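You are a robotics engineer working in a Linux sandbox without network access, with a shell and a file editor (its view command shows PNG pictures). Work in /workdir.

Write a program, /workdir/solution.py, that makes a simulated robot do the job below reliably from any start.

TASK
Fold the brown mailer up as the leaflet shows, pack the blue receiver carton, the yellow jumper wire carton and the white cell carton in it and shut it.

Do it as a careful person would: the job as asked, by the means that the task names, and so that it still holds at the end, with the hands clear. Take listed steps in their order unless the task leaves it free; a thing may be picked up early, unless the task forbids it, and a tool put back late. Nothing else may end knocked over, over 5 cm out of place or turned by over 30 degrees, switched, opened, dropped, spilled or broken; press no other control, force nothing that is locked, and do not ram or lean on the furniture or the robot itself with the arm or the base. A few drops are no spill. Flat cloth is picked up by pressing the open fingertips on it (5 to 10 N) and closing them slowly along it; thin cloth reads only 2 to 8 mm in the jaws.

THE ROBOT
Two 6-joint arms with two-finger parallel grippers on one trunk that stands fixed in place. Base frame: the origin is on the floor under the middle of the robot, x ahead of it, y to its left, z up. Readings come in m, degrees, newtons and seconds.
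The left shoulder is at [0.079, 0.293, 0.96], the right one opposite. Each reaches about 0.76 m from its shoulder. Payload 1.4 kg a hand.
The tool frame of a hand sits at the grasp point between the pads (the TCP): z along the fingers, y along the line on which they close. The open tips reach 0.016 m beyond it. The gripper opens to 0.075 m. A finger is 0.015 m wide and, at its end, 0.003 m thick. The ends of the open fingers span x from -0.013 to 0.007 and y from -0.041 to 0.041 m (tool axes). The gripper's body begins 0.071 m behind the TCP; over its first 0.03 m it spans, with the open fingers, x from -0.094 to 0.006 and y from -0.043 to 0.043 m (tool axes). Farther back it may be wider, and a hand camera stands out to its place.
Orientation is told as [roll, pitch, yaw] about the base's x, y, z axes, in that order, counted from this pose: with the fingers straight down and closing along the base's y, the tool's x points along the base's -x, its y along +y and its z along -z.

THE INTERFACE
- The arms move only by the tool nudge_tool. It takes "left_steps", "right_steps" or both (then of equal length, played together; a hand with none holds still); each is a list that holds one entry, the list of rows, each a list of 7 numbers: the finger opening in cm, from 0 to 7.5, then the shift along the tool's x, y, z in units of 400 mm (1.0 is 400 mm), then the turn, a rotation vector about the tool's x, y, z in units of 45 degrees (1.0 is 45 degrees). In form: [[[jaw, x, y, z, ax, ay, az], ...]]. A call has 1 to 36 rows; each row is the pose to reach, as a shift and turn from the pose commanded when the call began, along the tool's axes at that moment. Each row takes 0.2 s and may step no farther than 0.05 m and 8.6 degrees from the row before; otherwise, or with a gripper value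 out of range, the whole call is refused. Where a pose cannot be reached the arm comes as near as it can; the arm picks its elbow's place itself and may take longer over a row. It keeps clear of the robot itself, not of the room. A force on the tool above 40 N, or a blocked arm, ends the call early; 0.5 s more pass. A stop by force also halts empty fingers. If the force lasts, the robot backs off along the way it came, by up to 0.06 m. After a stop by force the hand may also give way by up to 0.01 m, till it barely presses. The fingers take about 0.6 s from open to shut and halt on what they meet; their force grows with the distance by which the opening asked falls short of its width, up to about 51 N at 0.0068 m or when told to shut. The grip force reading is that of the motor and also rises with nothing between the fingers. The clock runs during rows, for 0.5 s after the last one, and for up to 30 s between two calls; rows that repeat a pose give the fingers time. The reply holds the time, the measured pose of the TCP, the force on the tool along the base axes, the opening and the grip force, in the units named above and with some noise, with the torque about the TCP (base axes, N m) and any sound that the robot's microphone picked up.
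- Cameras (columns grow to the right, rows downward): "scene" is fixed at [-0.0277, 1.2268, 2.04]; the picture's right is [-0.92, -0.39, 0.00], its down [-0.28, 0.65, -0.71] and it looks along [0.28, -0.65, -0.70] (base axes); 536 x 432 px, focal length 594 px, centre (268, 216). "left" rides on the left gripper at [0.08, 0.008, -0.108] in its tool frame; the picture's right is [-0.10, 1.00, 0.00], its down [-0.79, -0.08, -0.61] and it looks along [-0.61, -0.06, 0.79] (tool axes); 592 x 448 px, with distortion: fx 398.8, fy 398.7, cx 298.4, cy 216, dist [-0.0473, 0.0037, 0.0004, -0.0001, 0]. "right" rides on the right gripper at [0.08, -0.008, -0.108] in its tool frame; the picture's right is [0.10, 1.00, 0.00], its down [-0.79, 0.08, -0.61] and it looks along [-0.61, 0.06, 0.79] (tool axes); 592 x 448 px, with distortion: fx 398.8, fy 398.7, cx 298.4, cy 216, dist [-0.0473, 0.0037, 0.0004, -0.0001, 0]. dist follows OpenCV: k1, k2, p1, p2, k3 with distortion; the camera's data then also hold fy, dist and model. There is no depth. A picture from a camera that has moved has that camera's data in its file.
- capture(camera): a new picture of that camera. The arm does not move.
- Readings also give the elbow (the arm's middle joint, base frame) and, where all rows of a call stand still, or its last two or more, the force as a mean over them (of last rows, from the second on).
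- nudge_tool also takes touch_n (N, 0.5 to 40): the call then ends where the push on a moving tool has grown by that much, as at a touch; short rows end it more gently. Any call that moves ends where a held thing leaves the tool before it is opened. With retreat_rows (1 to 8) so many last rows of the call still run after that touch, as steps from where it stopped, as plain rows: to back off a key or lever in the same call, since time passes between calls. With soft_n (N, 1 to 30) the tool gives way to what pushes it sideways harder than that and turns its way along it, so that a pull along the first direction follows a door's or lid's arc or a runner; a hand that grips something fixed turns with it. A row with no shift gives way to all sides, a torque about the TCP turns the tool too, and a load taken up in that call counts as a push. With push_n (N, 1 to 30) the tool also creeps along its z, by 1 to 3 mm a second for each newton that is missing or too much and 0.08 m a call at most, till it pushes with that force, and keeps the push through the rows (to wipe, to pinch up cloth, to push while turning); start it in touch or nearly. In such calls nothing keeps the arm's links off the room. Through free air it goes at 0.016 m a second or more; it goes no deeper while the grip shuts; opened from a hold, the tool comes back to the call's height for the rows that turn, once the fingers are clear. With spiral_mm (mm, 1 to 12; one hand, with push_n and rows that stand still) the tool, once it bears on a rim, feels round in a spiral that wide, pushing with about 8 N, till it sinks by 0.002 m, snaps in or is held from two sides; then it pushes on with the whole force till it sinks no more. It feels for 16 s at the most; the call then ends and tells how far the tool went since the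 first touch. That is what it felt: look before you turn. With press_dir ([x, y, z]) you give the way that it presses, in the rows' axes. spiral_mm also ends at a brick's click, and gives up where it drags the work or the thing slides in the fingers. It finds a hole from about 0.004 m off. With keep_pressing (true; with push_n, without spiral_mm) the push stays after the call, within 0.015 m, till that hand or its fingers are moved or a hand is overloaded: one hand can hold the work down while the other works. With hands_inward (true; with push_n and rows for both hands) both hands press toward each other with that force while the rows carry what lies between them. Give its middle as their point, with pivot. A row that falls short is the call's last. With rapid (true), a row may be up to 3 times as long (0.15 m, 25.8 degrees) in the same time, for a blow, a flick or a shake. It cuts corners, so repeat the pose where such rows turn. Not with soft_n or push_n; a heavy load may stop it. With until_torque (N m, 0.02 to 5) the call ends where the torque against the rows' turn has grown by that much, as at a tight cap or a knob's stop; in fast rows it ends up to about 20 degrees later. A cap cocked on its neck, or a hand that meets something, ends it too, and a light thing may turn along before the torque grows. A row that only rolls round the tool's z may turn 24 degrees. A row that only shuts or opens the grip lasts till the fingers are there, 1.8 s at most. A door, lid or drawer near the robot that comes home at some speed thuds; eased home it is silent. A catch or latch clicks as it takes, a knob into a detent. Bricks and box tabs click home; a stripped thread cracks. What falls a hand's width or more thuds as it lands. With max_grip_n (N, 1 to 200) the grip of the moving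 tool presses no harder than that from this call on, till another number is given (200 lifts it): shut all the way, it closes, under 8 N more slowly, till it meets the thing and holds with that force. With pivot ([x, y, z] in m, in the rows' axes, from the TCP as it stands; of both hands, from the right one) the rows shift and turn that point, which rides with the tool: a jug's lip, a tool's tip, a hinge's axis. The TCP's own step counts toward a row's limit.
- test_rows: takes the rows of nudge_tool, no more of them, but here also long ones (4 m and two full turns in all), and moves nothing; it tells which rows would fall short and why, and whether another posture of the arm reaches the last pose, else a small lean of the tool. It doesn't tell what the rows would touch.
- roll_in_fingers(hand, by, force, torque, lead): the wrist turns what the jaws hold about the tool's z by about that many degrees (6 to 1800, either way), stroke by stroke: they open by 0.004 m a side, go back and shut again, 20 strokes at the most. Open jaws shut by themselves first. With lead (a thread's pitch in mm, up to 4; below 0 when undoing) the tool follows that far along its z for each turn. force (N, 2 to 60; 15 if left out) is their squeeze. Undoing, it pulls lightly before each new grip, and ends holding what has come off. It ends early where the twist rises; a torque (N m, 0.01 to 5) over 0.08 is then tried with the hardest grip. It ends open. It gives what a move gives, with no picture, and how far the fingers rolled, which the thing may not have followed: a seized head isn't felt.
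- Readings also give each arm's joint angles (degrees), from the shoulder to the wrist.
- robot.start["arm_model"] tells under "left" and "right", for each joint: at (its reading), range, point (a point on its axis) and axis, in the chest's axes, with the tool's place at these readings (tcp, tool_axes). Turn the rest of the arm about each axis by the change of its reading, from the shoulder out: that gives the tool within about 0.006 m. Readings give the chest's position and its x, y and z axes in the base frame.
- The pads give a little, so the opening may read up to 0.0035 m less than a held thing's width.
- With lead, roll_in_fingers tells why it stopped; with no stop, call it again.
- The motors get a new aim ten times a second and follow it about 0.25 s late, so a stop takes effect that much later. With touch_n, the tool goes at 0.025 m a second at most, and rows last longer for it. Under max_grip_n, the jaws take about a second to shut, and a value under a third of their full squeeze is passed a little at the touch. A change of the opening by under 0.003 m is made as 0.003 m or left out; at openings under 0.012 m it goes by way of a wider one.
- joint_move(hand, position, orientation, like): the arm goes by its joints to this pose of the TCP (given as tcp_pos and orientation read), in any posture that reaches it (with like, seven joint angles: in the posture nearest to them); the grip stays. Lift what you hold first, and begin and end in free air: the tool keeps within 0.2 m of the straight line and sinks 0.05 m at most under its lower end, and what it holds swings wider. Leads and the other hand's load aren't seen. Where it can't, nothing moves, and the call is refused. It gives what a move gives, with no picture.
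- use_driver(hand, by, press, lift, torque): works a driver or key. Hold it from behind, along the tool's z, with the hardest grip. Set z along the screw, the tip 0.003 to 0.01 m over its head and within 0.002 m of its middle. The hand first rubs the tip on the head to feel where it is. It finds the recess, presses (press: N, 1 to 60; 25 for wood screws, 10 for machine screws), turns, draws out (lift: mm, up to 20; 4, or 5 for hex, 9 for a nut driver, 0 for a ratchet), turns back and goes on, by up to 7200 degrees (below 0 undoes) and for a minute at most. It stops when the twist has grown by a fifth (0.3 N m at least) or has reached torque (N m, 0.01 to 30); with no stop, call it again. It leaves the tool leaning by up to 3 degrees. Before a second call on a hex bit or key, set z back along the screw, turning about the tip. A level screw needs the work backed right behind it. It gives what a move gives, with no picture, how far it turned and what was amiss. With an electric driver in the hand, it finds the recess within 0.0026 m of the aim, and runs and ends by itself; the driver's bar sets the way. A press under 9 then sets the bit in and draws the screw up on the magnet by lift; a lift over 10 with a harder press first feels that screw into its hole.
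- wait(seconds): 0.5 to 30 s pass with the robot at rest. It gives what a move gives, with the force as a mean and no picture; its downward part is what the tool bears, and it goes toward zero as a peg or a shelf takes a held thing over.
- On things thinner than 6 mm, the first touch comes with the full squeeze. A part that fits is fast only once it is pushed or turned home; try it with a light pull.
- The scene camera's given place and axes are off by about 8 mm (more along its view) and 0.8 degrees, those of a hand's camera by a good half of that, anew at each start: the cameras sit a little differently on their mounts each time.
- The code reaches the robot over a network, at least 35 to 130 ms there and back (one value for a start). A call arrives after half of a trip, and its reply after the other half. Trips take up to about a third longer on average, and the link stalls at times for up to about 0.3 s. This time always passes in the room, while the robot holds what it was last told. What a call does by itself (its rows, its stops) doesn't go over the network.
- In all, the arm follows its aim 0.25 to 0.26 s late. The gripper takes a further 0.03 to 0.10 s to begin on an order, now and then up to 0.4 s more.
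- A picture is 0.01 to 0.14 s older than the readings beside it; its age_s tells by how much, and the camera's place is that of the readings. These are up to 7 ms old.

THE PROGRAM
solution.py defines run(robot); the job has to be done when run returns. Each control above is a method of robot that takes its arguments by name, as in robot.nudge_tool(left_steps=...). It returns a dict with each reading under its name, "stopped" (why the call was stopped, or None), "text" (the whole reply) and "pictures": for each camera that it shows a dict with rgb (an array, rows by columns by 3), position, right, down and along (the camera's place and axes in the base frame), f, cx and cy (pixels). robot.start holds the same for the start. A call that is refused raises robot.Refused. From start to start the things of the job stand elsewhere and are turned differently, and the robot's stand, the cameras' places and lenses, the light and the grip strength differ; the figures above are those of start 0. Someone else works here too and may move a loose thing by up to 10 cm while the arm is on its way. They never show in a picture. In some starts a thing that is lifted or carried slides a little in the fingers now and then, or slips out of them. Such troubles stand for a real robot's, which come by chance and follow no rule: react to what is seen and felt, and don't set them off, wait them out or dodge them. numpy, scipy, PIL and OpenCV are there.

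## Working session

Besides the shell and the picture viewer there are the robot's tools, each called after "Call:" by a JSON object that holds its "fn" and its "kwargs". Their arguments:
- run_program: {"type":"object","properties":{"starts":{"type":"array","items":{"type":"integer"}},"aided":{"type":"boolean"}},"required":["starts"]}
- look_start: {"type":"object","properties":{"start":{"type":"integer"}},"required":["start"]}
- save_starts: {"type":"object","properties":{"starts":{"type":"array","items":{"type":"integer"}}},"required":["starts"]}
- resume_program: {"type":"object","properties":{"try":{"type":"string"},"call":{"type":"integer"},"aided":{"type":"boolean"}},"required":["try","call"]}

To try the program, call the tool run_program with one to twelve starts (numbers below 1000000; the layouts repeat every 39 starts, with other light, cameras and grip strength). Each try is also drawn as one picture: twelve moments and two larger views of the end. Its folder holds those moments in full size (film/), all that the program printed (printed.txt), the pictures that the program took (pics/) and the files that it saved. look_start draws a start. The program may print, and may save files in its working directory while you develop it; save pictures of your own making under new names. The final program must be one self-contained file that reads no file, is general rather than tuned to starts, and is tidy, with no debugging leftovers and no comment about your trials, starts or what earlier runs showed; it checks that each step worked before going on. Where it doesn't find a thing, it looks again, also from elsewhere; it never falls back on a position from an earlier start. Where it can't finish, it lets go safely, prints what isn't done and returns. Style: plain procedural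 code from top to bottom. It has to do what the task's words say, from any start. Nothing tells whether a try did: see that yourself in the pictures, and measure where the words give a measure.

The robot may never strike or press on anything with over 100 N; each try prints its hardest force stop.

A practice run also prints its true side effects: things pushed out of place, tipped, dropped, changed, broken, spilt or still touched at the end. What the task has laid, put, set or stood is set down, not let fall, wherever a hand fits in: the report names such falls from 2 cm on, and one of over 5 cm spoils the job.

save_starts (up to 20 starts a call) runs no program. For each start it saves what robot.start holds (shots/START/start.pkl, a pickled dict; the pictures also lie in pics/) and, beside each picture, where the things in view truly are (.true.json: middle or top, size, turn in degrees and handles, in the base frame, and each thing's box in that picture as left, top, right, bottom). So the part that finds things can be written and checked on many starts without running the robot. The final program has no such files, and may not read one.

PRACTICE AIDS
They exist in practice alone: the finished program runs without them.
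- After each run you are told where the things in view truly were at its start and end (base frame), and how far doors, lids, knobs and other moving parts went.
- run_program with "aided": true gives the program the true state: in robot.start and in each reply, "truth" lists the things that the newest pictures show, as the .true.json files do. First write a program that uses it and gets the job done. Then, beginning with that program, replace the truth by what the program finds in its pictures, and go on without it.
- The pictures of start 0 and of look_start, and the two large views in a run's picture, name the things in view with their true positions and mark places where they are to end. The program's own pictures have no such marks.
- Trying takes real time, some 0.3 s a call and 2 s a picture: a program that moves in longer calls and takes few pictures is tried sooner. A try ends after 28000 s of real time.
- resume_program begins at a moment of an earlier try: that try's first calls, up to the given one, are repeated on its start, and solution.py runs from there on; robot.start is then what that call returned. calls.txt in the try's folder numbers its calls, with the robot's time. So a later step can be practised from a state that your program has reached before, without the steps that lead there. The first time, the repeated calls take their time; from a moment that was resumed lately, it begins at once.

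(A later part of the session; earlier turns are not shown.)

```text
truly, at the end (base frame, m): brown mailer middle [0.44, 0.152, 0.741], turned -89.0 degrees; brown mailer left wall top middle [0.438, 0.24, 0.804], turned to 91.9 degrees (shut 90.0, open 0.0); brown mailer left outer wall middle [0.438, 0.244, 0.773], turned to 89.6 degrees (shut 90.0, open 0.0); brown mailer left lid wing middle [0.44, 0.232, 0.779], turned to 90.0 degrees (shut 90.0, open 0.0); brown mailer front wall middle [0.386, 0.151, 0.773], turned to 89.4 degrees (shut 90.0, open 0.0); brown mailer tuck flap middle [0.389, 0.151, 0.772], turned to 88.2 degrees (shut 90.0, open 0.0); brown mailer lid middle [0.441, 0.153, 0.802], turned to 91.4 degrees (shut 90.0, open 0.0); brown mailer back wall middle [0.494, 0.154, 0.773], turned to 91.0 degrees (shut 90.0, open 0.0); steel parts dish middle [0.18, -0.67, 0.781], turned 180.0 degrees; brown mailer right wall top middle [0.442, 0.065, 0.805], turned to 81.3 degrees (shut 90.0, open 0.0); brown mailer right inner wall middle [0.442, 0.069, 0.775], turned to 98.0 degrees (shut 90.0, open 0.0); brown mailer right outer wall middle [0.442, 0.062, 0.773], turned to 89.6 degrees (shut 90.0, open 0.0); top left desk drawer middle [0.051, -0.456, 0.618], slid to 0.0 (shut 0.0, open 0.33)
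truly, parts that move: brown mailer right inner wall turns from 90 (shut) to 0 (open) degrees: 0 at the start, 0 to 110.6 on the way, 98 at the end; brown mailer left front ear turns from 90 (shut) to 0 (open) degrees: -0 at the start, -5.9 to 148.9 on the way, 89.5 at the end; brown mailer left outer wall turns from 90 (shut) to 0 (open) degrees: -0 at the start, -0.1 to 90.4 on the way, 89.6 at the end; brown mailer front wall turns from 90 (shut) to 0 (open) degrees: -0 at the start, -0 to 137.8 on the way, 89.4 at the end; brown mailer right wall top turns from 90 (shut) to 0 (open) degrees: 0 at the start, -0.1 to 98.1 on the way, 81.3 at the end; brown mailer left wall top turns from 90 (shut) to 0 (open) degrees: 0 at the start, 0 to 98.8 on the way, 91.9 at the end; brown mailer right outer wall turns from 90 (shut) to 0 (open) degrees: -0 at the start, -0 to 90.4 on the way, 89.6 at the end; brown mailer left back ear turns from 90 (shut) to 0 (open) degrees: 0 at the start, -27.9 to 142.7 on the way, 89.5 at the end
The mailer is folded, packed and shut.

start 412: the program ran to its end; ended at 1891 s after 837 calls; force stops 0; side effects: none; picture: runs/129_start412/film.png
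truly, at the start (base frame, m): brown mailer middle [0.376, 0.183, 0.741], turned -97.0 degrees; blue receiver carton middle [0.588, -0.065, 0.748], turned 168.0 degrees; brown mailer inside top [0.38, 0.182, 0.743], turned -97.0 degrees; yellow jumper wire carton middle [0.331, -0.19, 0.748], turned 135.0 degrees; white cell carton middle [0.516, -0.095, 0.749], turned 149.0 degrees; brown mailer right front ear middle [0.279, 0.083, 0.741], turned to -0.0 degrees (shut 90.0, open 0.0); brown mailer front wall middle [0.291, 0.193, 0.741], turned to 0.0 degrees (shut 90.0, open 0.0); brown mailer right outer wall middle [0.361, 0.061, 0.741], turned to -0.0 degrees (shut 90.0, open 0.0); brown mailer right wall top middle [0.357, 0.027, 0.741], turned to 0.0 degrees (shut 90.0, open 0.0); brown mailer right inner wall middle [0.352, -0.007, 0.741], turned to 0.0 degrees (shut 90.0, open 0.0); brown mailer right back ear middle [0.446, 0.062, 0.741], turned to 0.0 degrees (shut 90.0, open 0.0); brown mailer back wall middle [0.461, 0.172, 0.741], turned to -0.0 degrees (shut 90.0, open 0.0); brown mailer left front ear middle [0.306, 0.304, 0.741], turned to -0.0 degrees (shut 90.0, open 0.0); brown mailer left outer wall middle [0.391, 0.304, 0.741], turned to -0.0 degrees (shut 90.0, open 0.0); brown mailer left back ear middle [0.473, 0.283, 0.741], turned to 0.0 degrees (shut 90.0, open 0.0); brown mailer left wall top middle [0.395, 0.339, 0.741], turned to 0.0 degrees (shut 90.0, open 0.0)
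truly, at the end (base frame, m): brown mailer left wall top middle [0.438, 0.236, 0.805], turned to 88.6 degrees (shut 90.0, open 0.0); brown mailer left outer wall middle [0.438, 0.239, 0.773], turned to 89.6 degrees (shut 90.0, open 0.0); brown mailer left lid wing middle [0.44, 0.226, 0.779], turned to 94.7 degrees (shut 90.0, open 0.0); brown mailer front wall middle [0.386, 0.147, 0.773], turned to 89.4 degrees (shut 90.0, open 0.0); brown mailer tuck flap middle [0.389, 0.147, 0.772], turned to 88.1 degrees (shut 90.0, open 0.0); brown mailer lid middle [0.441, 0.148, 0.802], turned to 91.4 degrees (shut 90.0, open 0.0); brown mailer back wall middle [0.494, 0.15, 0.773], turned to 91.0 degrees (shut 90.0, open 0.0); brown mailer right wall top middle [0.443, 0.061, 0.804], turned to 92.0 degrees (shut 90.0, open 0.0); brown mailer right lid wing middle [0.444, 0.069, 0.779], turned to 90.7 degrees (shut 90.0, open 0.0); brown mailer right inner wall middle [0.443, 0.065, 0.773], turned to 87.4 degrees (shut 90.0, open 0.0); steel parts dish middle [0.08, -0.67, 0.781], turned 180.0 degrees; brown mailer right outer wall middle [0.443, 0.057, 0.773], turned to 89.6 degrees (shut 90.0, open 0.0); nut middle [0.1, -0.688, 0.778], turned -170.0 degrees
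truly, parts that move: brown mailer right front ear turns from 90 (shut) to 0 (open) degrees: -0 at the start, -7.1 to 149.6 on the way, 89.5 at the end; brown mailer front wall turns from 90 (shut) to 0 (open) degrees: 0 at the start, 0 to 138.4 on the way, 89.4 at the end; brown mailer right outer wall turns from 90 (shut) to 0 (open) degrees: -0 at the start, -0 to 90.4 on the way, 89.6 at the end; brown mailer right wall top turns from 90 (shut) to 0 (open) degrees: 0 at the start, -0.1 to 98.1 on the way, 92 at the end; brown mailer right inner wall turns from 90 (shut) to 0 (open) degrees: 0 at the start, 0 to 97.8 on the way, 87.4 at the end; brown mailer right back ear turns from 90 (shut) to 0 (open) degrees: 0 at the start, -38.2 to 166.6 on the way, 89.6 at the end; brown mailer back wall turns from 90 (shut) to 0 (open) degrees: -0 at the start, -0 to 149.4 on the way, 91 at the end; brown mailer left front ear turns from 90 (shut) to 0 (open) degrees: -0 at the start, -7.1 to 147.1 on the way, 89.5 at the end
The mailer is folded, packed and shut.

start 413: the program ran to its end; ended at 1950 s after 858 calls; force stops 0; side effects: none; picture: runs/129_start413/film.png
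truly, at the start (base frame, m): brown mailer middle [0.333, 0.169, 0.741], turned -124.0 degrees; blue receiver carton middle [0.285, -0.104, 0.748], turned -149.0 degrees; brown mailer inside top [0.336, 0.167, 0.743], turned -124.0 degrees; yellow jumper wire carton middle [0.588, -0.089, 0.748], turned 57.0 degrees; white cell carton middle [0.399, -0.126, 0.749], turned -55.0 degrees; brown mailer back wall middle [0.404, 0.122, 0.741], turned to -0.0 degrees (shut 90.0, open 0.0); brown mailer front wall middle [0.262, 0.217, 0.741], turned to 0.0 degrees (shut 90.0, open 0.0); brown mailer left outer wall middle [0.401, 0.271, 0.741], turned to -0.0 degrees (shut 90.0, open 0.0); brown mailer right back ear middle [0.341, 0.03, 0.741], turned to 0.0 degrees (shut 90.0, open 0.0); brown mailer left back ear middle [0.465, 0.215, 0.741], turned to 0.0 degrees (shut 90.0, open 0.0); brown mailer right lid wing middle [0.417, -0.01, 0.741], turned to 0.0 degrees (shut 90.0, open 0.0); brown mailer left front ear middle [0.325, 0.309, 0.741], turned to -0.0 degrees (shut 90.0, open 0.0); brown mailer right inner wall middle [0.226, 0.01, 0.741], turned to 0.0 degrees (shut 90.0, open 0.0); brown mailer left wall top middle [0.421, 0.3, 0.741], turned to 0.0 degrees (shut 90.0, open 0.0); brown mailer right wall top middle [0.245, 0.039, 0.741], turned to 0.0 degrees (shut 90.0, open 0.0); brown mailer right outer wall middle [0.265, 0.068, 0.741], turned to -0.0 degrees (shut 90.0, open 0.0)
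truly, at the end (base frame, m): brown mailer middle [0.439, 0.151, 0.741], turned -88.0 degrees; brown mailer left wall top middle [0.437, 0.238, 0.805], turned to 88.3 degrees (shut 90.0, open 0.0); brown mailer left outer wall middle [0.437, 0.242, 0.773], turned to 89.6 degrees (shut 90.0, open 0.0); brown mailer left lid wing middle [0.438, 0.23, 0.779], turned to 89.9 degrees (shut 90.0, open 0.0); brown mailer front wall middle [0.385, 0.149, 0.773], turned to 89.4 degrees (shut 90.0, open 0.0); brown mailer tuck flap middle [0.388, 0.149, 0.772], turned to 88.2 degrees (shut 90.0, open 0.0); brown mailer lid middle [0.44, 0.151, 0.802], turned to 91.4 degrees (shut 90.0, open 0.0); brown mailer back wall middle [0.493, 0.152, 0.773], turned to 91.0 degrees (shut 90.0, open 0.0); brown mailer right wall top middle [0.442, 0.063, 0.805], turned to 80.8 degrees (shut 90.0, open 0.0); brown mailer right inner wall middle [0.442, 0.067, 0.775], turned to 98.5 degrees (shut 90.0, open 0.0); steel parts dish middle [0.08, -0.67, 0.781], turned 180.0 degrees; brown mailer right outer wall middle [0.442, 0.06, 0.773], turned to 89.6 degrees (shut 90.0, open 0.0)
truly, parts that move: brown mailer back wall turns from 90 (shut) to 0 (open) degrees: -0 at the start, -0 to 147.6 on the way, 91 at the end; brown mailer front wall turns from 90 (shut) to 0 (open) degrees: 0 at the start, 0 to 137.9 on the way, 89.4 at the end; brown mailer left outer wall turns from 90 (shut) to 0 (open) degrees: -0 at the start, -0 to 90.4 on the way, 89.6 at the end; brown mailer right back ear turns from 90 (shut) to 0 (open) degrees: 0 at the start, -30.2 to 162.5 on the way, 89.9 at the end; brown mailer left back ear turns from 90 (shut) to 0 (open) degrees: 0 at the start, -30.2 to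 148.5 on the way, 89.5 at the end; brown mailer right lid wing turns from 90 (shut) to 0 (open) degrees: 0 at the start, -0.9 to 153.3 on the way, 91.5 at the end; brown mailer left front ear turns from 90 (shut) to 0 (open) degrees: -0 at the start, -6.2 to 152.1 on the way, 89.5 at the end; brown mailer right inner wall turns from 90 (shut) to 0 (open) degrees: 0 at the start, 0 to 109 on the way, 98.5 at the end
The mailer is folded, packed and shut.

start 414: the program ran to its end; ended at 1698 s after 772 calls; force stops 0; side effects: none; picture: runs/129_start414/film.png
truly, at the start (base frame, m): brown mailer middle [0.397, 0.077, 0.741], turned -102.0 degrees; blue receiver carton middle [0.347, -0.183, 0.748], turned -75.0 degrees; brown mailer inside top [0.401, 0.076, 0.743], turned -102.0 degrees; yellow jumper wire carton middle [0.495, -0.159, 0.748], turned -31.0 degrees; white cell carton middle [0.592, -0.132, 0.749], turned -133.0 degrees; brown mailer front wall middle [0.314, 0.095, 0.741], turned to -0.0 degrees (shut 90.0, open 0.0); brown mailer left front ear middle [0.338, 0.203, 0.741], turned to -0.0 degrees (shut 90.0, open 0.0); brown mailer left outer wall middle [0.423, 0.197, 0.741], turned to -0.0 degrees (shut 90.0, open 0.0); brown mailer right front ear middle [0.292, -0.014, 0.741], turned to -0.0 degrees (shut 90.0, open 0.0); brown mailer left wall top middle [0.43, 0.231, 0.741], turned to 0.0 degrees (shut 90.0, open 0.0); brown mailer right inner wall middle [0.358, -0.11, 0.741], turned to 0.0 degrees (shut 90.0, open 0.0); brown mailer left inner wall middle [0.437, 0.265, 0.741], turned to 0.0 degrees (shut 90.0, open 0.0); brown mailer right wall top middle [0.365, -0.077, 0.741], turned to 0.0 degrees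 (shut 90.0, open 0.0); brown mailer right outer wall middle [0.372, -0.043, 0.741], turned to -0.0 degrees (shut 90.0, open 0.0); brown mailer back wall middle [0.481, 0.06, 0.741], turned to -0.0 degrees (shut 90.0, open 0.0); brown mailer left back ear middle [0.503, 0.169, 0.741], turned to 0.0 degrees (shut 90.0, open 0.0)
truly, at the end (base frame, m): brown mailer middle [0.436, 0.149, 0.741], turned -86.0 degrees; brown mailer left wall top middle [0.431, 0.236, 0.805], turned to 84.2 degrees (shut 90.0, open 0.0); brown mailer left outer wall middle [0.431, 0.24, 0.773], turned to 89.6 degrees (shut 90.0, open 0.0); brown mailer left inner wall middle [0.431, 0.233, 0.774], turned to 95.1 degrees (shut 90.0, open 0.0); brown mailer left lid wing middle [0.433, 0.227, 0.779], turned to 93.5 degrees (shut 90.0, open 0.0); wing nut middle [0.18, -0.602, 0.784], turned 180.0 degrees; brown mailer front wall middle [0.382, 0.146, 0.773], turned to 89.4 degrees (shut 90.0, open 0.0); brown mailer tuck flap middle [0.385, 0.146, 0.772], turned to 88.2 degrees (shut 90.0, open 0.0); brown mailer lid middle [0.437, 0.149, 0.802], turned to 91.4 degrees (shut 90.0, open 0.0); steel parts dish middle [0.18, -0.62, 0.781], turned 180.0 degrees; brown mailer back wall middle [0.489, 0.152, 0.773], turned to 91.0 degrees (shut 90.0, open 0.0); brown mailer right wall top middle [0.441, 0.061, 0.804], turned to 93.1 degrees (shut 90.0, open 0.0); brown mailer right lid wing middle [0.442, 0.071, 0.779], turned to 93.6 degrees (shut 90.0, open 0.0); top left desk drawer middle [0.051, -0.406, 0.618], slid to 0.0 (shut 0.0, open 0.33); brown mailer right inner wall middle [0.441, 0.065, 0.773], turned to 86.2 degrees (shut 90.0, open 0.0); brown mailer right outer wall middle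 [0.442, 0.058, 0.773], turned to 89.6 degrees (shut 90.0, open 0.0)
truly, parts that move: brown mailer front wall turns from 90 (shut) to 0 (open) degrees: -0 at the start, -0 to 137.6 on the way, 89.4 at the end; brown mailer left front ear turns from 90 (shut) to 0 (open) degrees: -0 at the start, -5.5 to 145.8 on the way, 89.5 at the end; brown mailer left outer wall turns from 90 (shut) to 0 (open) degrees: -0 at the start, -0.1 to 90.4 on the way, 89.6 at the end; brown mailer right front ear turns from 90 (shut) to 0 (open) degrees: -0 at the start, -5.5 to 146.1 on the way, 89.5 at the end; brown mailer left wall top turns from 90 (shut) to 0 (open) degrees: 0 at the start, 0 to 99 on the way, 84.2 at the end; brown mailer right inner wall turns from 90 (shut) to 0 (open) degrees: 0 at the start, 0 to 110 on the way, 86.2 at the end; brown mailer left inner wall turns from 90 (shut) to 0 (open) degrees: 0 at the start, -0.1 to 111.1 on the way, 95.1 at the end; brown mailer right wall top turns from 90 (shut) to 0 (open) degrees: 0 at the start, -0.1 to 98.2 on the way, 93.1 at the end
The mailer is folded, packed and shut.
```

View /workdir/runs/129_start406/film.png

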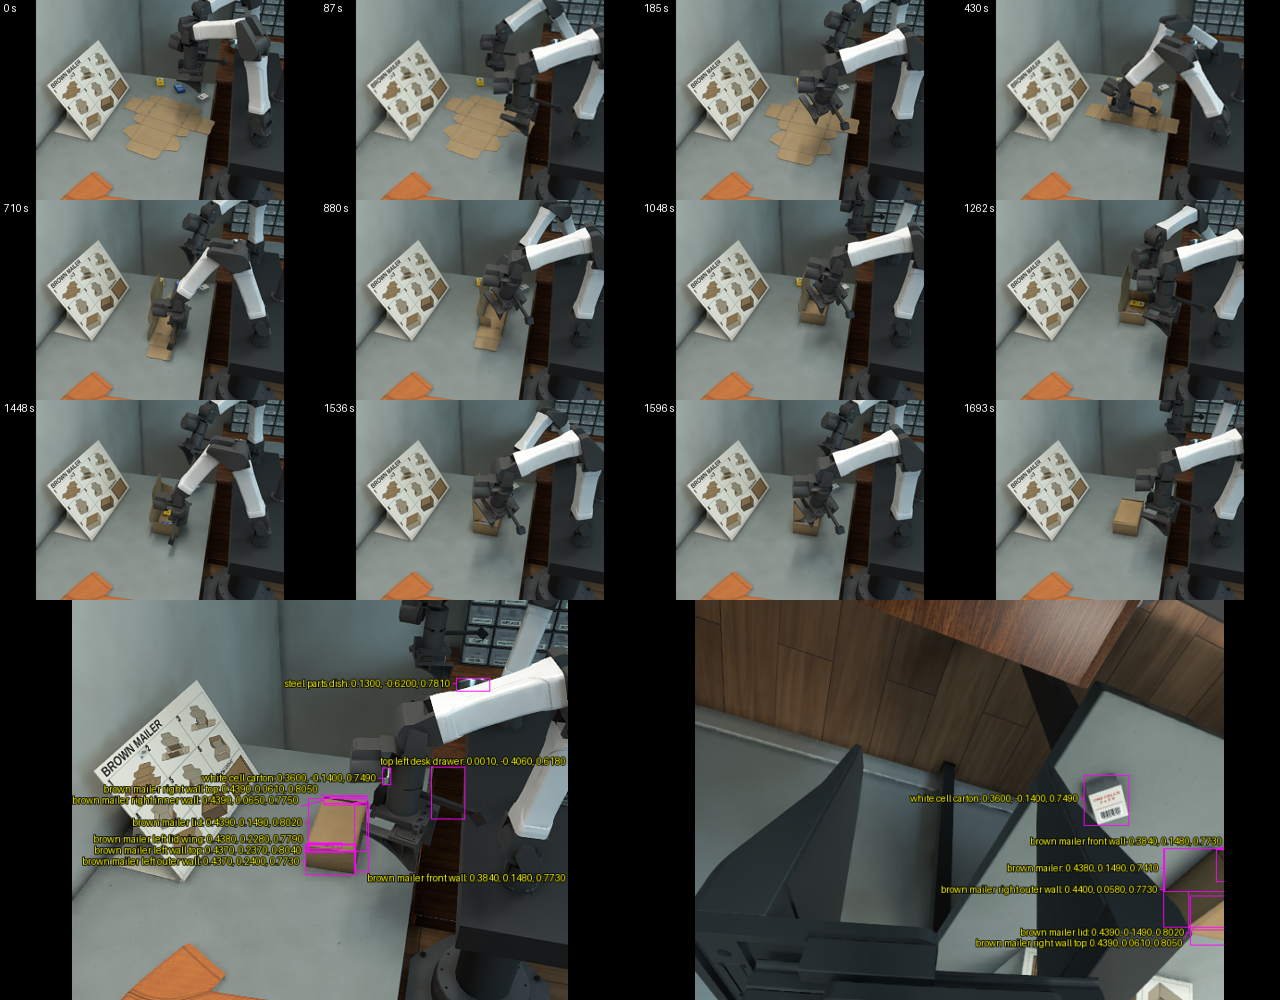

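```bash
cd /workdir && ls runs/129_start406 runs/129_start406/pics | head -130 | tr '\n' ' '; head -5 runs/129_start406/calls.txt; cat dev.py; cat shape.py | head -50
```

```text
runs/129_start406: calls.txt film film.png pics printed.txt solution.py  runs/129_start406/pics: 000_left.json 000_left.png 000_right.json 000_right.png 000_scene.json 000_scene.png 004_scene.json 004_scene.png 005_left.json 005_left.png 006_right.json 006_right.png 009_left.json 009_left.png 012_left.json 012_left.png 014_left.json 014_left.png 017_left.json 017_left.png 020_left.json 020_left.png 024_right.json 024_right.png 027_right.json 027_right.png 029_right.json 029_right.png 032_right.json 032_right.png 034_right.json 034_right.png 037_scene.json 037_scene.png 040_right.json 040_right.png 044_right.json 044_right.png 049_right.json 049_right.png 054_right.json 054_right.png 059_right.json 059_right.png 077_right.json 077_right.png 082_right.json 082_right.png 094_right.json 094_right.png 105_right.json 105_right.png 106_scene.json 106_scene.png 111_left.json 111_left.png 114_left.json 114_left.png 117_left.json 117_left.png 119_left.json 119_left.png 123_right.json 123_right.png 125_right.json 125_right.png 127_right.json 127_right.png 130_right.json 130_right.png 132_scene.json 132_scene.png 177_left.json 177_left.png 178_scene.json 178_scene.png 210_right.json 210_right.png 211_scene.json 211_scene.png 227_left.json 227_left.png 228_scene.json 228_scene.png 236_right.json 236_right.png 237_scene.json 237_scene.png 259_right.json 259_right.png 260_scene.json 260_scene.png 284_right.json 284_right.png 285_scene.json 285_scene.png 296_right.json 296_right.png 297_scene.json 297_scene.png 310_right.json 310_right.png 311_scene.json 311_scene.png 356_right.json 356_right.png 357_scene.json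 357_scene.png 371_left.json 371_left.png 372_scene.json 372_scene.png 396_left.json 396_left.png 397_scene.json 397_scene.png 419_left.json 419_left.png 420_scene.json 420_scene.png 433_left.json 1 0.8 s joint_move
2 1.6 s joint_move
3 4.0 s nudge_tool
4 4.1 s capture
5 4.2 s capture
# ---- development helpers (not part of the final program)
import pickle,os,sys,time as _time,traceback
np.set_printoptions(precision=4,suppress=True,linewidth=200)
_LOG=open('log.txt','a')
def log(*a): print(*a,file=_LOG,flush=True)
class Proxy:
    def __init__(s,robot,n=0): s.r=robot;s.n=n;s.start=robot.start;s.Refused=robot.Refused;s.truth={}
    def __getattr__(s,name):
        f=getattr(s.r,name)
        def call(**k):
            s.n+=1; r=f(**k)
            for t in r.get('truth') or []: s.truth[t['name']]=dict(t,n=s.n)
            x=[l for l in r['text'].split('\n') if not l.startswith(('stops so far','time_s','left_','right_','chest','taken','left joints allow','right joints allow'))]
            if (x or r.get('stopped')) and name!='test_rows': log('  !',s.n,r.get('stopped') or '',' / '.join(x)[:300])
            return r
        return call
def checkpoint(name):
    n=world['robot'].n
    pickle.dump((n,dict({k:v for k,v in world.items() if k!='robot'},_truth=world['robot'].truth),arms),open(f'ck_{name}.pkl','wb')); log('CK',name,n)
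def restore(robot,run,name):
    import glob
    runs=run if isinstance(run,(list,tuple)) else [run]
    cands=[pickle.load(open(f,'rb')) for r in runs for f in glob.glob(f'/workdir/runs/{r if isinstance(r,str) else "%03d"%r}*/ck_{name}.pkl') if os.path.dirname(f)!=os.getcwd()]
    def far(c): return abs(c[1]['reply']['time_s']-robot.start['time_s'])*0.01+sum(np.abs(np.array(c[1]['reply'][h+'_joint angles'])-robot.start[h+'_joint angles']).sum() for h in HANDS)
    n,w,a=min(cands,key=far); log('restored',n,round(far((n,w,a)),2))
    world.update(w);arms.update(a);world['robot']=Proxy(robot,n);world['robot'].truth=world.pop('_truth',{});[world.setdefault(k,v) for k,v in dict(carrying=None,holder=None,creased=[],rolled=[],floor=0.0,done=[]).items()]
    world['packed']=world['packed'] or {}
    for v in arms.values(): v['force']=np.r_[v['force'],np.zeros(6-len(v['force']))]
_SN=[0]
def snap(tag,*cams):
    out=[]
    for c in cams or ('scene',):
        v=take(c);_SN[0]+=1;out.append(v)
        cv2.imwrite(f's{_SN[0]:03d}_{tag}_{c[0]}.png',v['rgb'][:,:,::-1])
    log(tag,angles()); return out
def angles():
    T=world['robot'].truth; n=world['robot'].n
    s=' '.join(''.join(w[0] for w in k.split()[2:])+('d' if k.endswith('lid') else '')+('g' if k.endswith('wing') else '')+'=%.0f'%t['now'] for k,t in sorted(T.items()) if 'now' in t and t['n']>n-4 and abs(t['now'])>0.6)
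    m=T.get('brown mailer')
    return s+(f" | {m['centre']} {m['yaw']} t{m['tilt']}" if m else '')
def where(hand,B=None):
    p=true_pose(hand); g=arms[hand]['goal']
    if B is not None: p=np.linalg.inv(B)@p; g=np.linalg.inv(B)@g
    return f"{hand[0]} at {np.round(p[:3,3]*1000,1)} goal {np.round(g[:3,3]*1000,1)} dq {np.round(np.degrees(inverse(hand,arms[hand]['sent'],arms[hand]['q'])[0]-read_joints(hand)),1)} F {world['reply'][hand+'_contact_force']}"
def test(paths):
    to_tcp=frame(origin=-TIP);steps={}
    for hand,poses in paths.items():
        back=np.linalg.inv(arms[hand]['sent']@to_tcp);rows=[]
        for pose in poses:
            q=inverse(hand,pose,arms[hand]['q'])[0]; step=back@forward(hand,q-arms[hand]['offset'])@to_tcp
            rows.append(np.r_[100*arms[hand]['jaw'],step[:3,3]/0.4,turn_of(step[:3,:3])/np.radians(45)].tolist())
        steps[hand+'_steps']=[rows]
    return world['robot'].test_rows(**steps)['text']
def low(hand,pose,jaw): return (place(pose,grippts(hand,jaw))[:,2].min()-TABLE)*1000
_move=move
def move(paths,speed=0.15,jaw=None,rest=0,**o):
    for hand,poses in paths.items():
        j=jaw.get(hand) if isinstance(jaw,dict) else jaw; j=arms[hand]['jaw'] if j is None else j
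        for k,p in enumerate(poses):
            p=p[0] if isinstance(p,tuple) else p
            z=low(hand,p,max(j,arms[hand]['jaw']) if k==0 else j)
            if z<-2.5: log(f'  ?? {hand} stop {k} is {z:.0f} mm under the table')
    _move(paths,speed,jaw,rest,**o)
    c=clearance(read_joints('left')+arms['left']['offset'],arms['left']['jaw'],read_joints('right')+arms['right']['offset'],arms['right']['jaw'])
    d=clearance(*[v for h in HANDS for v in (inverse(h,arms[h]['sent'],arms[h]['q'])[0],arms[h]['jaw'])])
    if c[0]<0.015 or d[0]<0.025: log(f'  ?? arms {c[0]*1000:.0f} mm apart {c[1]} {c[2]}; commanded {d[0]*1000:.0f} {d[1]} {d[2]}')
def mark(tag,hand=None,cams=None):
    if hand: log('   ',where(hand,bench_of()))
    snap(tag,*(cams or ('scene',)))
def raw_box():
    T=world['robot'].truth; m=T['brown mailer']; yaw=np.radians(m['yaw']); P=[(0,0)];Q=[m['centre'][:2]]
    for k,p in (('front wall',(0,-0.054)),('back wall',(0,0.054)),('left outer wall',(-0.0909,0)),('right outer wall',(0.0909,0))):
        t=T.get('brown mailer '+k)
        if t and t['n']==m['n']: P.append(p);Q.append(t['pivot'][:2])
    P=np.array(P);Q=np.array(Q)
    f=least_squares(lambda v:np.r_[((P@turn(Z*v[2])[:2,:2].T+v[:2])-Q).ravel()/0.0003,(v[2]-yaw)/0.005],np.r_[Q[0],yaw]).x
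    return flat_frame(*f)
def true_box(): return world['corr']@raw_box()
NAMES={'front':'front wall','back':'back wall','lid':'lid','tuck':'tuck flap'}
for _s,_w in (('+','right'),('-','left')):
    NAMES.update({'front ear'+_s:_w+' front ear','back ear'+_s:_w+' back ear','wing'+_s:_w+' lid wing','outer'+_s:_w+' outer wall','top'+_s:_w+' wall top','inner'+_s:_w+' inner wall'})
def true_angles():
    T=world['robot'].truth; return {k:T['brown mailer '+v]['now'] for k,v in NAMES.items() if 'brown mailer '+v in T}
def keep(tag,views,**more):
    _SN[0]+=1; n=world['robot'].n
    for v in views: cv2.imwrite(f"s{_SN[0]:03d}_{tag}_{v['name'][0]}.png",v['rgb'][:,:,::-1])
    pickle.dump(dict(tag=tag,views=views,world={k:v for k,v in world.items() if k not in('robot','views','reply')},arms=arms,box=true_box() if AIDED() else None,angles=true_angles(),
        cartons={c:true_carton(c) for c in CARTONS if AIDED() and any(k.startswith(c) for k in world['robot'].truth)},truth=world['robot'].truth,n=n,**more),open(f'k{_SN[0]:03d}.pkl','wb'))
AIDED=lambda: 'corr' in world and bool(world['robot'].truth)
_take=take; LAST={}
def take(name):
    LAST[name]=_take(name); return LAST[name]
_locate=locate
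def locate(hand,names):
    prior=dict(box=world['box'],angles=dict(world['angles'])); ok=_locate(hand,names); now=dict(box=world['box'],angles=world['angles'])
    for v in LAST.values(): v.pop('planes',None)
    world.update(prior); keep('look',[LAST[hand],LAST['scene']],names=names,est=now); world.update(now)
    T=true_angles() if AIDED() else {}; s=''
    if AIDED(): s=f"err {np.round((world['box']-true_box())[:2,3]*1000,1)} {np.degrees(wrap(heading(world['box'])-heading(true_box()))):.1f}"
    log('look',hand[0],'' if ok else 'NOT FOUND',' '.join(f"{n}={angle_of(n):.0f}/{T.get(n,np.nan):.0f}" for n in names),s,'moved',np.round((world['box']-prior['box'])[:2,3]*1000))
    return ok
_spot=spot_carton
def spot_carton(view,name,middle,reach,floors=(TABLE,),least=0.55,swivel=90):
    p=_spot(view,name,middle,reach,floors,least,swivel)
    if not view.get('kept'): view['kept']=1; keep('carton',[view],name=name)
    if p is not None:
        s=''
        if AIDED() and any(k.startswith(name) for k in world['robot'].truth): T=true_carton(name); s=f"err {np.round((p-T)[:2,3]*1000,1)} {(np.degrees(heading(p)-heading(T))+90)%180-90:.1f}"
        log('carton',name,np.round(p[:3,3],3),s)
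    return p
STAGES=['found','placed','front','right','left','packed','tuck','shut','parked']
for _s,(_w,_f) in zip(STAGES,JOB): globals()['stage_'+_s]=_f
def stages(robot,run=None,after=None,last='parked'):
    if run: restore(robot,run,after)
    else: set_up(Proxy(robot))
    try:
        for s in STAGES[STAGES.index(after)+1 if after else 0:STAGES.index(last)+1]:
            insist(globals()["stage_"+s]); checkpoint(s)
    except Exception: log(traceback.format_exc()[-900:]); snap('fail','scene','left','right')
def guarded(f):
    def run(robot):
        try: f(robot)
        except Exception: log(traceback.format_exc()[-600:]); snap('fail','scene','left','right')
    return run
TRACE=[0]
def trace(hand,force,lag):
    if not TRACE[0]: return
    take('scene'); take(hand); a=true_angles(); B=np.linalg.inv(bench_of()); log(' '.join(f'{k}={a[k]:.0f}' for k in TRACE[0]),f'    f={force:.1f} lag={lag*1000:.1f}',np.round((B@true_pose(hand))[:3,3]*1000),np.round((B@arms[hand]['goal'])[:3,3]*1000))
def true_carton(name):
    t=[v for k,v in world['robot'].truth.items() if k.startswith(name)][0]
    return world['corr']@flat_frame(*t['centre'][:2],np.radians(t['yaw']+90))
def cartons():
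    if not AIDED(): return [log('   ',n,'est',np.round(p[:2,3]*1000),round(np.degrees(heading(p)))) for n,p in world['packed'].items()]
    B=np.linalg.inv(_bench_of(true_box()))
    for n in world['packed']:
        t=[v for k,v in world['robot'].truth.items() if k.startswith(n)][0]; c=B@true_carton(n)
        log('   ',n,np.round(c[:2,3]*1000),round(np.degrees(heading(c))),t['centre'][2],t['tilt'],'est',np.round(world['packed'][n][:2,3]*1000),round(np.degrees(heading(world['packed'][n]))),'age',world['robot'].n-t['n'])
def fine(tag):
     a=true_angles(); log(tag,' '.join(f'{k}={v:.1f}' for k,v in a.items() if abs(v)>3 and k[:3] in ('top','inn','bac') and 'ear' not in k),'w',[world['reply'][h+'_grip_width'] for h in HANDS],'clicks',world['clicks'])
def found_box():
    if 'brown mailer' not in world['robot'].truth: return
    world['corr']=world['box']@np.linalg.inv(raw_box()); log('absolute',np.round((world['box']-raw_box())[:2,3]*1000,1),round(np.degrees(heading(world['corr'])),2))
def resume(robot,run,last='parked'):
    import glob
    def far(f):
        c=pickle.load(open(f,'rb')); return abs(c[1]['reply']['time_s']-robot.start['time_s'])*0.01+sum(np.abs(np.array(c[1]['reply'][h+'_joint angles'])-robot.start[h+'_joint angles']).sum() for h in HANDS)
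    fs=[f for s in STAGES for f in glob.glob(f'/workdir/runs/{run}*/ck_{s}.pkl') if os.path.dirname(f)!=os.getcwd()]
    stages(robot,run,os.path.basename(min(fs,key=far))[3:-4],last)
def restore_k(robot,run,k):
    import glob
    d=pickle.load(open(glob.glob(f'/workdir/runs/{run}*/k{k:03d}.pkl')[0],'rb')); world.update(d['world']); arms.update(d['arms'])
    world.update(robot=Proxy(robot,d['n']),reply=robot.start,views=[]); world.setdefault('done',[]); world.setdefault('creased',[]); world['robot'].truth=d['truth']; log('restored',d['n']); return d
def watch(*hands):
    global send
    _s=send
    def send(aims,**k):
        try: _s(aims,**k)
        finally:
            for h in hands:
                if h in aims: log(world['robot'].n,where(h),np.degrees(read_joints(h)+arms[h]['offset']-arms[h]['q']).round(1),world['reply'][h+'_ft_torque'])

def _bench_of(box):
    return box @ frame(turn(-Z * np.round(heading(box) / (np.pi / 2)) * np.pi / 2))
# offline shape model of the arms (needs the library's names)
from scipy.spatial import cKDTree
PROF=np.array([(0,-5,2),(13,-16,4),(25,-27,6),(35,-36,9.5),(50,-50,16),(60,-63,21),(66,-78,24),(71,-94,26),(88,-94,26)])/1000
def boxpts(lo,hi,s=0.008):
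    g=[np.linspace(a,b,max(2,int(np.ceil((b-a)/s))+1)) for a,b in zip(lo,hi)]
    P=np.stack(np.meshgrid(*g,indexing='ij'),-1).reshape(-1,3)
    return P[((P==lo)|(P==hi)).any(1)]
def cylpts(c,axis,r,a,b,s=0.01):
    axis=unit(axis);u=unit(np.cross(axis,X if abs(axis[0])<0.9 else Y));v=np.cross(axis,u);out=[]
    for t in np.linspace(a,b,max(2,int(abs(b-a)/s)+1)):
        for rr in ([r] if a<t<b else np.linspace(r,0.003,3)):
            w=np.linspace(0,2*np.pi,max(4,int(2*np.pi*rr/s)),endpoint=False); out.append(c+t*axis+rr*(np.outer(np.cos(w),u)+np.outer(np.sin(w),v)))
    return np.vstack(out)
def fingerpts(s=0.004):
    out=[]
    for h in np.arange(0,0.0881,s):
        xb=np.interp(h,PROF[:,0],PROF[:,1]);t=np.interp(h,PROF[:,0],PROF[:,2])
        for x in np.linspace(xb,0.0065,int((0.0065-xb)/(s*1.5))+2):
            for y in (np.linspace(0,t,int(t/s)+2) if x in(xb,0.0065) else (0,t)): out.append((x,y,-h))
    return np.array(out)
FP=fingerpts()
BODY=np.vstack([boxpts((-0.094,-0.043,-0.107),(0.008,0.043,-0.083)),cylpts(np.array([-0.044,0,0]),Z,0.029,-0.205,-0.107),boxpts((-0.092,-0.015,-0.13),(-0.072,0.015,-0.107))])
def campts(hand): 
    y=-0.008*SIDE[hand]; return np.vstack([boxpts((-0.016,y-0.004,-0.143),(0.08,y+0.004,-0.135)),boxpts((0.072,y-0.014,-0.152),(0.104,y+0.014,-0.12))])
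def grippts(hand,jaw,parts=False):
    d={'f-':(FP+(0,jaw/2,0))*(1,-1,1),'f+':FP+(0,jaw/2,0),'body':BODY,'cam':campts(hand)}
    return d if parts else np.vstack(list(d.values()))
def armpts(hand,q,jaw):
    P,L,T=chain(hand,q); d={k:place(T,v) for k,v in grippts(hand,jaw,True).items()}
    w5=place(T,(-0.044,0,-0.185))
    d['m5']=cylpts(w5,P[4]-w5,0.033,0.03,0.10); d['m4']=cylpts(P[3],L[3],0.032,-0.036,0.036)
    up=np.cross(L[2],unit(P[3]-P[2]))
    d['fore']=cylpts(P[3],P[2]-P[3],0.034,0.0,np.linalg.norm(P[3]-P[2]),0.015)
    d['upper']=cylpts(P[1],P[2]-P[1],0.036,0.0,np.linalg.norm(P[2]-P[1])+0.03,0.02)
    return d
def clearance(ql,jl,qr,jr):
    A=armpts('left',ql,jl);Bq=armpts('right',qr,jr)
    la=np.concatenate([[k]*len(v) for k,v in A.items()]);lb=np.concatenate([[k]*len(v) for k,v in Bq.items()])
    d,i=cKDTree(np.vstack(list(Bq.values()))).query(np.vstack(list(A.values())),distance_upper_bound=0.12);k=d.argmin()
    return (d[k],la[k],lb[i[k]]) if d[k]<1 else (0.12,'','')
def ik(hand,pose):
    b=np.radians(bearing(hand,pose[:3,3])); best=None
    for q6 in (0,1.5,-1.5):
        q,m=inverse(hand,pose,np.array([b,0.6,1.6,0.9,1.57,q6]))
        if m<1e-4: return q
    return None
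def panel_dist(P,box,angles):
    out={}
    for name,T in panel_poses(box,angles).items():
        if name is None: continue
```

```bash
cd /workdir && ls runs/129_start406/pics/*.png | xargs -n1 basename | awk -F_ '$1>470' | tr '\n' ' '; cat mont.py; python3 mont.py 4 0.54 $(ls runs/129_start406/pics/*right.png | awk -F'[/_]' '$5>490 && $5<650')
```

```text
471_left.png 472_scene.png 488_left.png 489_scene.png 492_right.png 493_scene.png 494_right.png 497_right.png 526_right.png 527_scene.png 528_right.png 533_right.png 547_right.png 549_right.png 550_scene.png 551_right.png 554_right.png 578_right.png 579_scene.png 580_right.png 599_right.png 600_scene.png 601_right.png 606_right.png 619_right.png 621_right.png 622_scene.png 623_right.png 626_right.png 647_left.png 648_scene.png 651_right.png 652_scene.png 653_right.png 656_left.png 657_scene.png 670_right.png 671_scene.png 696_right.png 697_scene.png 702_left.png 703_scene.png 716_left.png 717_scene.png 741_left.png 742_scene.png 747_left.png 748_scene.png 755_right.png 756_scene.png 770_right.png 771_scene.png 777_left.png 778_scene.png 809_left.png 810_scene.png import sys,glob
from PIL import Image,ImageDraw
def mont(files,out,cols=4,sc=0.75,rot=False):
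    ims=[Image.open(f).convert('RGB') for f in files]
    w=int(max(i.width for i in ims)*sc);h=int(max(i.height for i in ims)*sc)
    rows=(len(ims)+cols-1)//cols
    W=Image.new('RGB',(w*min(cols,len(ims)),h*rows))
    for k,(i,f) in enumerate(zip(ims,files)):
        i=i.resize((int(i.width*sc),int(i.height*sc)),Image.LANCZOS)
        ImageDraw.Draw(i).text((3,3),f.split('/')[-1][:-4],fill=(255,255,0))
        W.paste(i,((k%cols)*w,(k//cols)*h))
    W.save(out)
if __name__=='__main__':
    mont(sys.argv[3:],'/workdir/v/a.png',int(sys.argv[1]),float(sys.argv[2]))
```

View /workdir/v/a.png

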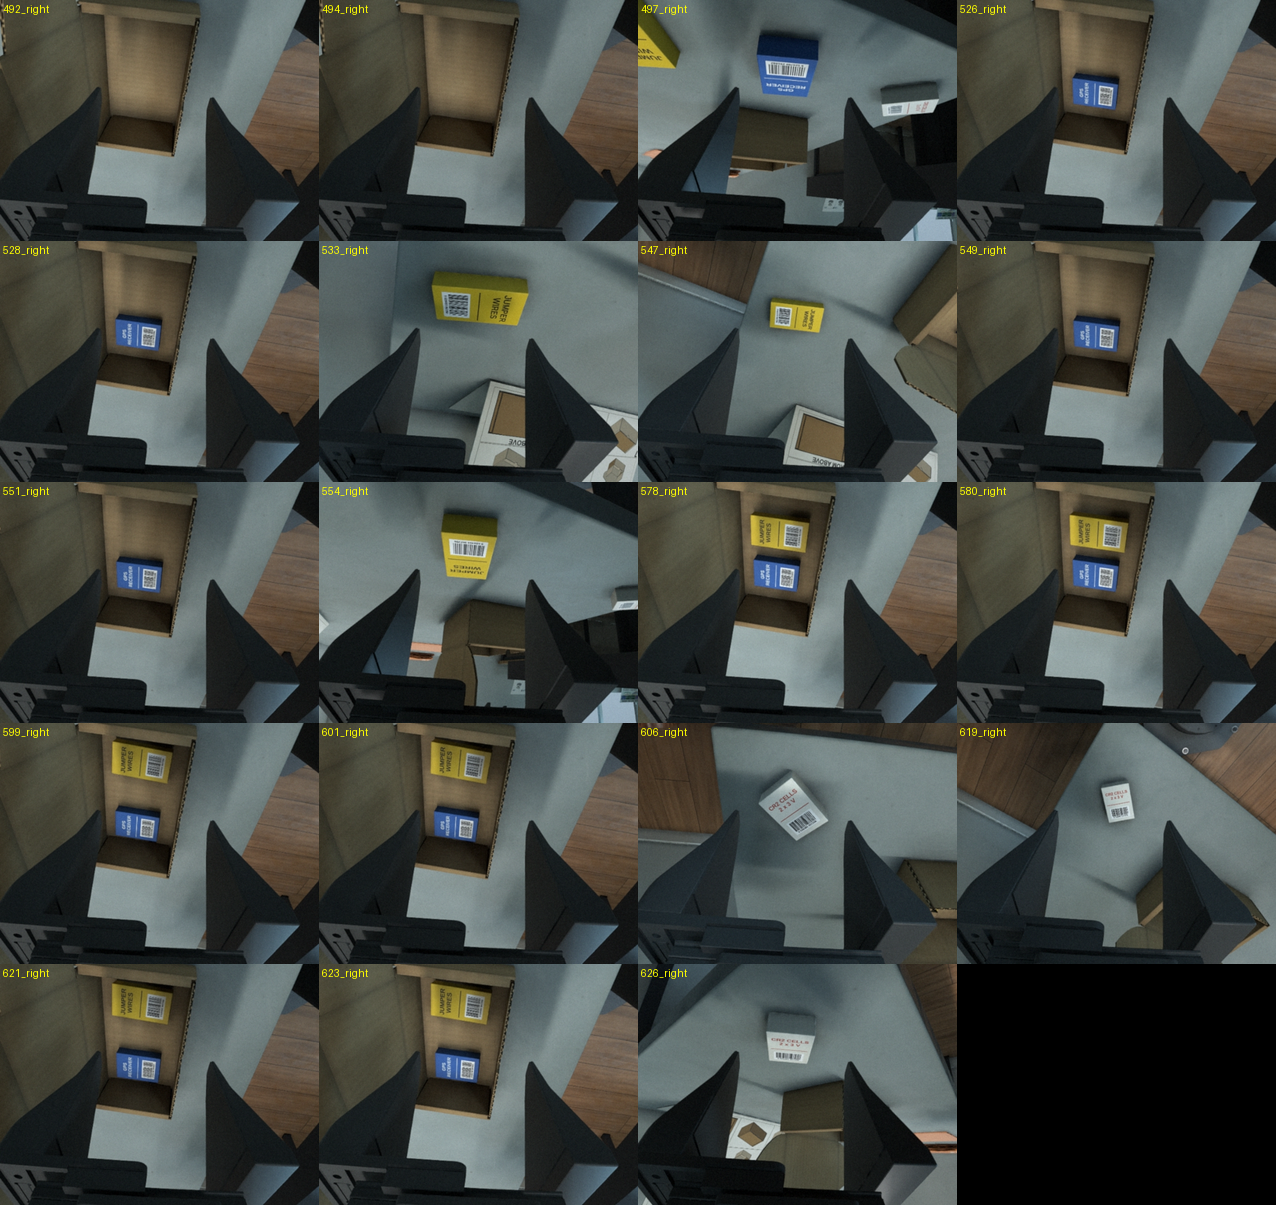

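```bash
cd /workdir && sed -n 620,660p runs/129_start406/calls.txt | tr '\n' ';'; python3 mont.py 3 0.72 runs/129_start406/pics/{647_left,648_scene,651_right,652_scene,653_right,657_scene}.png
```

```text
620 1380.2 s nudge_tool;621 1382.6 s nudge_tool;622 1383.8 s nudge_tool;623 1385.0 s nudge_tool;624 1386.2 s nudge_tool;625 1387.3 s nudge_tool;626 1389.1 s nudge_tool;627 1392.4 s nudge_tool;628 1392.5 s capture;629 1392.5 s capture;630 1396.9 s nudge_tool;631 1399.3 s nudge_tool;632 1400.5 s nudge_tool;633 1401.7 s nudge_tool;634 1402.8 s nudge_tool;635 1404.1 s nudge_tool;636 1405.0 s nudge_tool;637 1406.0 s nudge_tool;638 1407.0 s nudge_tool;639 1408.0 s nudge_tool;640 1409.2 s nudge_tool;641 1410.1 s nudge_tool;642 1411.1 s nudge_tool;643 1412.1 s nudge_tool;644 1413.1 s nudge_tool;645 1414.0 s nudge_tool;646 1415.0 s nudge_tool;647 1416.0 s nudge_tool;648 1417.0 s nudge_tool;649 1418.0 s nudge_tool;650 1418.9 s nudge_tool;651 1439.5 s wait;652 1442.5 s nudge_tool;653 1447.7 s nudge_tool;654 1447.7 s capture;655 1447.8 s capture;656 1453.8 s nudge_tool;657 1455.4 s nudge_tool;658 1457.0 s nudge_tool;659 1460.5 s nudge_tool;660 1460.6 s capture;
```

View /workdir/v/a.png

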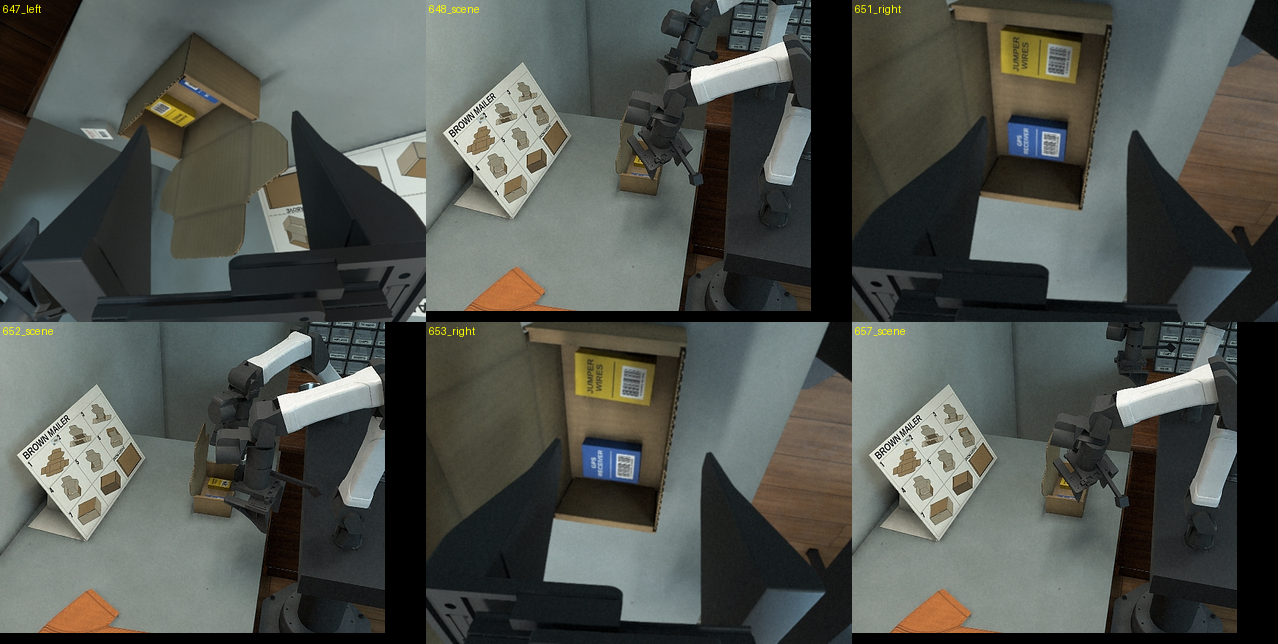

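```bash
cd /workdir && python3 - <<'EOF'
import os
for r in ('129_start406',):
    L=[l.split() for l in open(f'runs/{r}/calls.txt')]
    caps=[l for l in L if l[3]=='capture']
    pics=sorted(f for f in os.listdir(f'runs/{r}/pics') if f.endswith('png') and not f.startswith('000'))
    print(len(caps),len(pics))
    print([(c[0],p[:-4]) for c,p in zip(caps,pics) if 600<int(p[:3])<660])
    print('; '.join(' '.join([l[0],l[1],l[3][:5]]) for l in L[585:615]))
EOF
cat runs/129_start406/pics/653_right.json | head -c 600; python3 mont.py 3 0.72 runs/129_start410/film/*.png 2>/dev/null; ls runs/129_start410/film runs/129_start410/pics/*.png | xargs -n1 basename | tail -32 | tr '\n' ' ';  ls runs/129_start404/pics/*.png | xargs -n1 basename | tail -32 | tr '\n' ' '
```

```text
115 115
[('559', '601_right'), ('564', '606_right'), ('577', '619_right'), ('579', '621_right'), ('580', '622_scene'), ('581', '623_right'), ('584', '626_right'), ('605', '647_left'), ('606', '648_scene'), ('609', '651_right'), ('610', '652_scene'), ('611', '653_right'), ('614', '656_left'), ('615', '657_scene')]
586 1319.5 nudge; 587 1320.7 nudge; 588 1321.8 nudge; 589 1323.0 nudge; 590 1325.2 nudge; 591 1326.2 nudge; 592 1327.4 nudge; 593 1330.7 nudge; 594 1333.4 nudge; 595 1334.2 joint; 596 1335.0 joint; 597 1335.7 nudge; 598 1336.5 joint; 599 1337.3 joint; 600 1338.1 joint; 601 1339.2 nudge; 602 1340.8 nudge; 603 1342.7 nudge; 604 1345.7 nudge; 605 1345.8 captu; 606 1345.8 captu; 607 1349.5 nudge; 608 1355.9 nudge; 609 1356.0 captu; 610 1356.1 captu; 611 1357.1 captu; 612 1365.9 nudge; 613 1369.0 nudge; 614 1369.0 captu; 615 1369.1 captu
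{"position": [0.3815, -0.0554, 1.0062], "right": [-0.9865, -0.119, -0.1128], "down": [-0.1634, 0.7718, 0.6146], "along": [0.0138, 0.6246, -0.7807], "f": 398.8, "cx": 298.4, "cy": 216.0, "fy": 398.7, "dist": [-0.0473, 0.0037, 0.0004, -0.0001, 0], "model": "radial", "age_s": 0.044}502_scene.png 503_right.png 507_right.png 521_right.png 536_left.png 537_scene.png 542_right.png 555_right.png 559_right.png 573_right.png 591_left.png 592_scene.png 595_right.png 596_scene.png 597_right.png 601_right.png 626_right.png 627_scene.png 628_right.png film: 00_0s.png 01_61s.png 02_112s.png 03_198s.png 04_354s.png 05_549s.png 06_730s.png 07_839s.png 08_942s.png 09_1076s.png 10_1279s.png 11_1385s.png 695_right.png 696_scene.png 719_right.png 720_scene.png 725_left.png 726_scene.png 733_left.png 734_scene.png 757_left.png 758_scene.png 763_left.png 764_scene.png 771_right.png 772_scene.png 786_right.png 787_scene.png 795_left.png 796_scene.png 827_left.png 828_scene.png 834_left.png 835_scene.png 868_left.png 869_scene.png 875_left.png 876_scene.png 907_left.png 908_scene.png 915_left.png 916_scene.png 949_left.png 950_scene.png 
```

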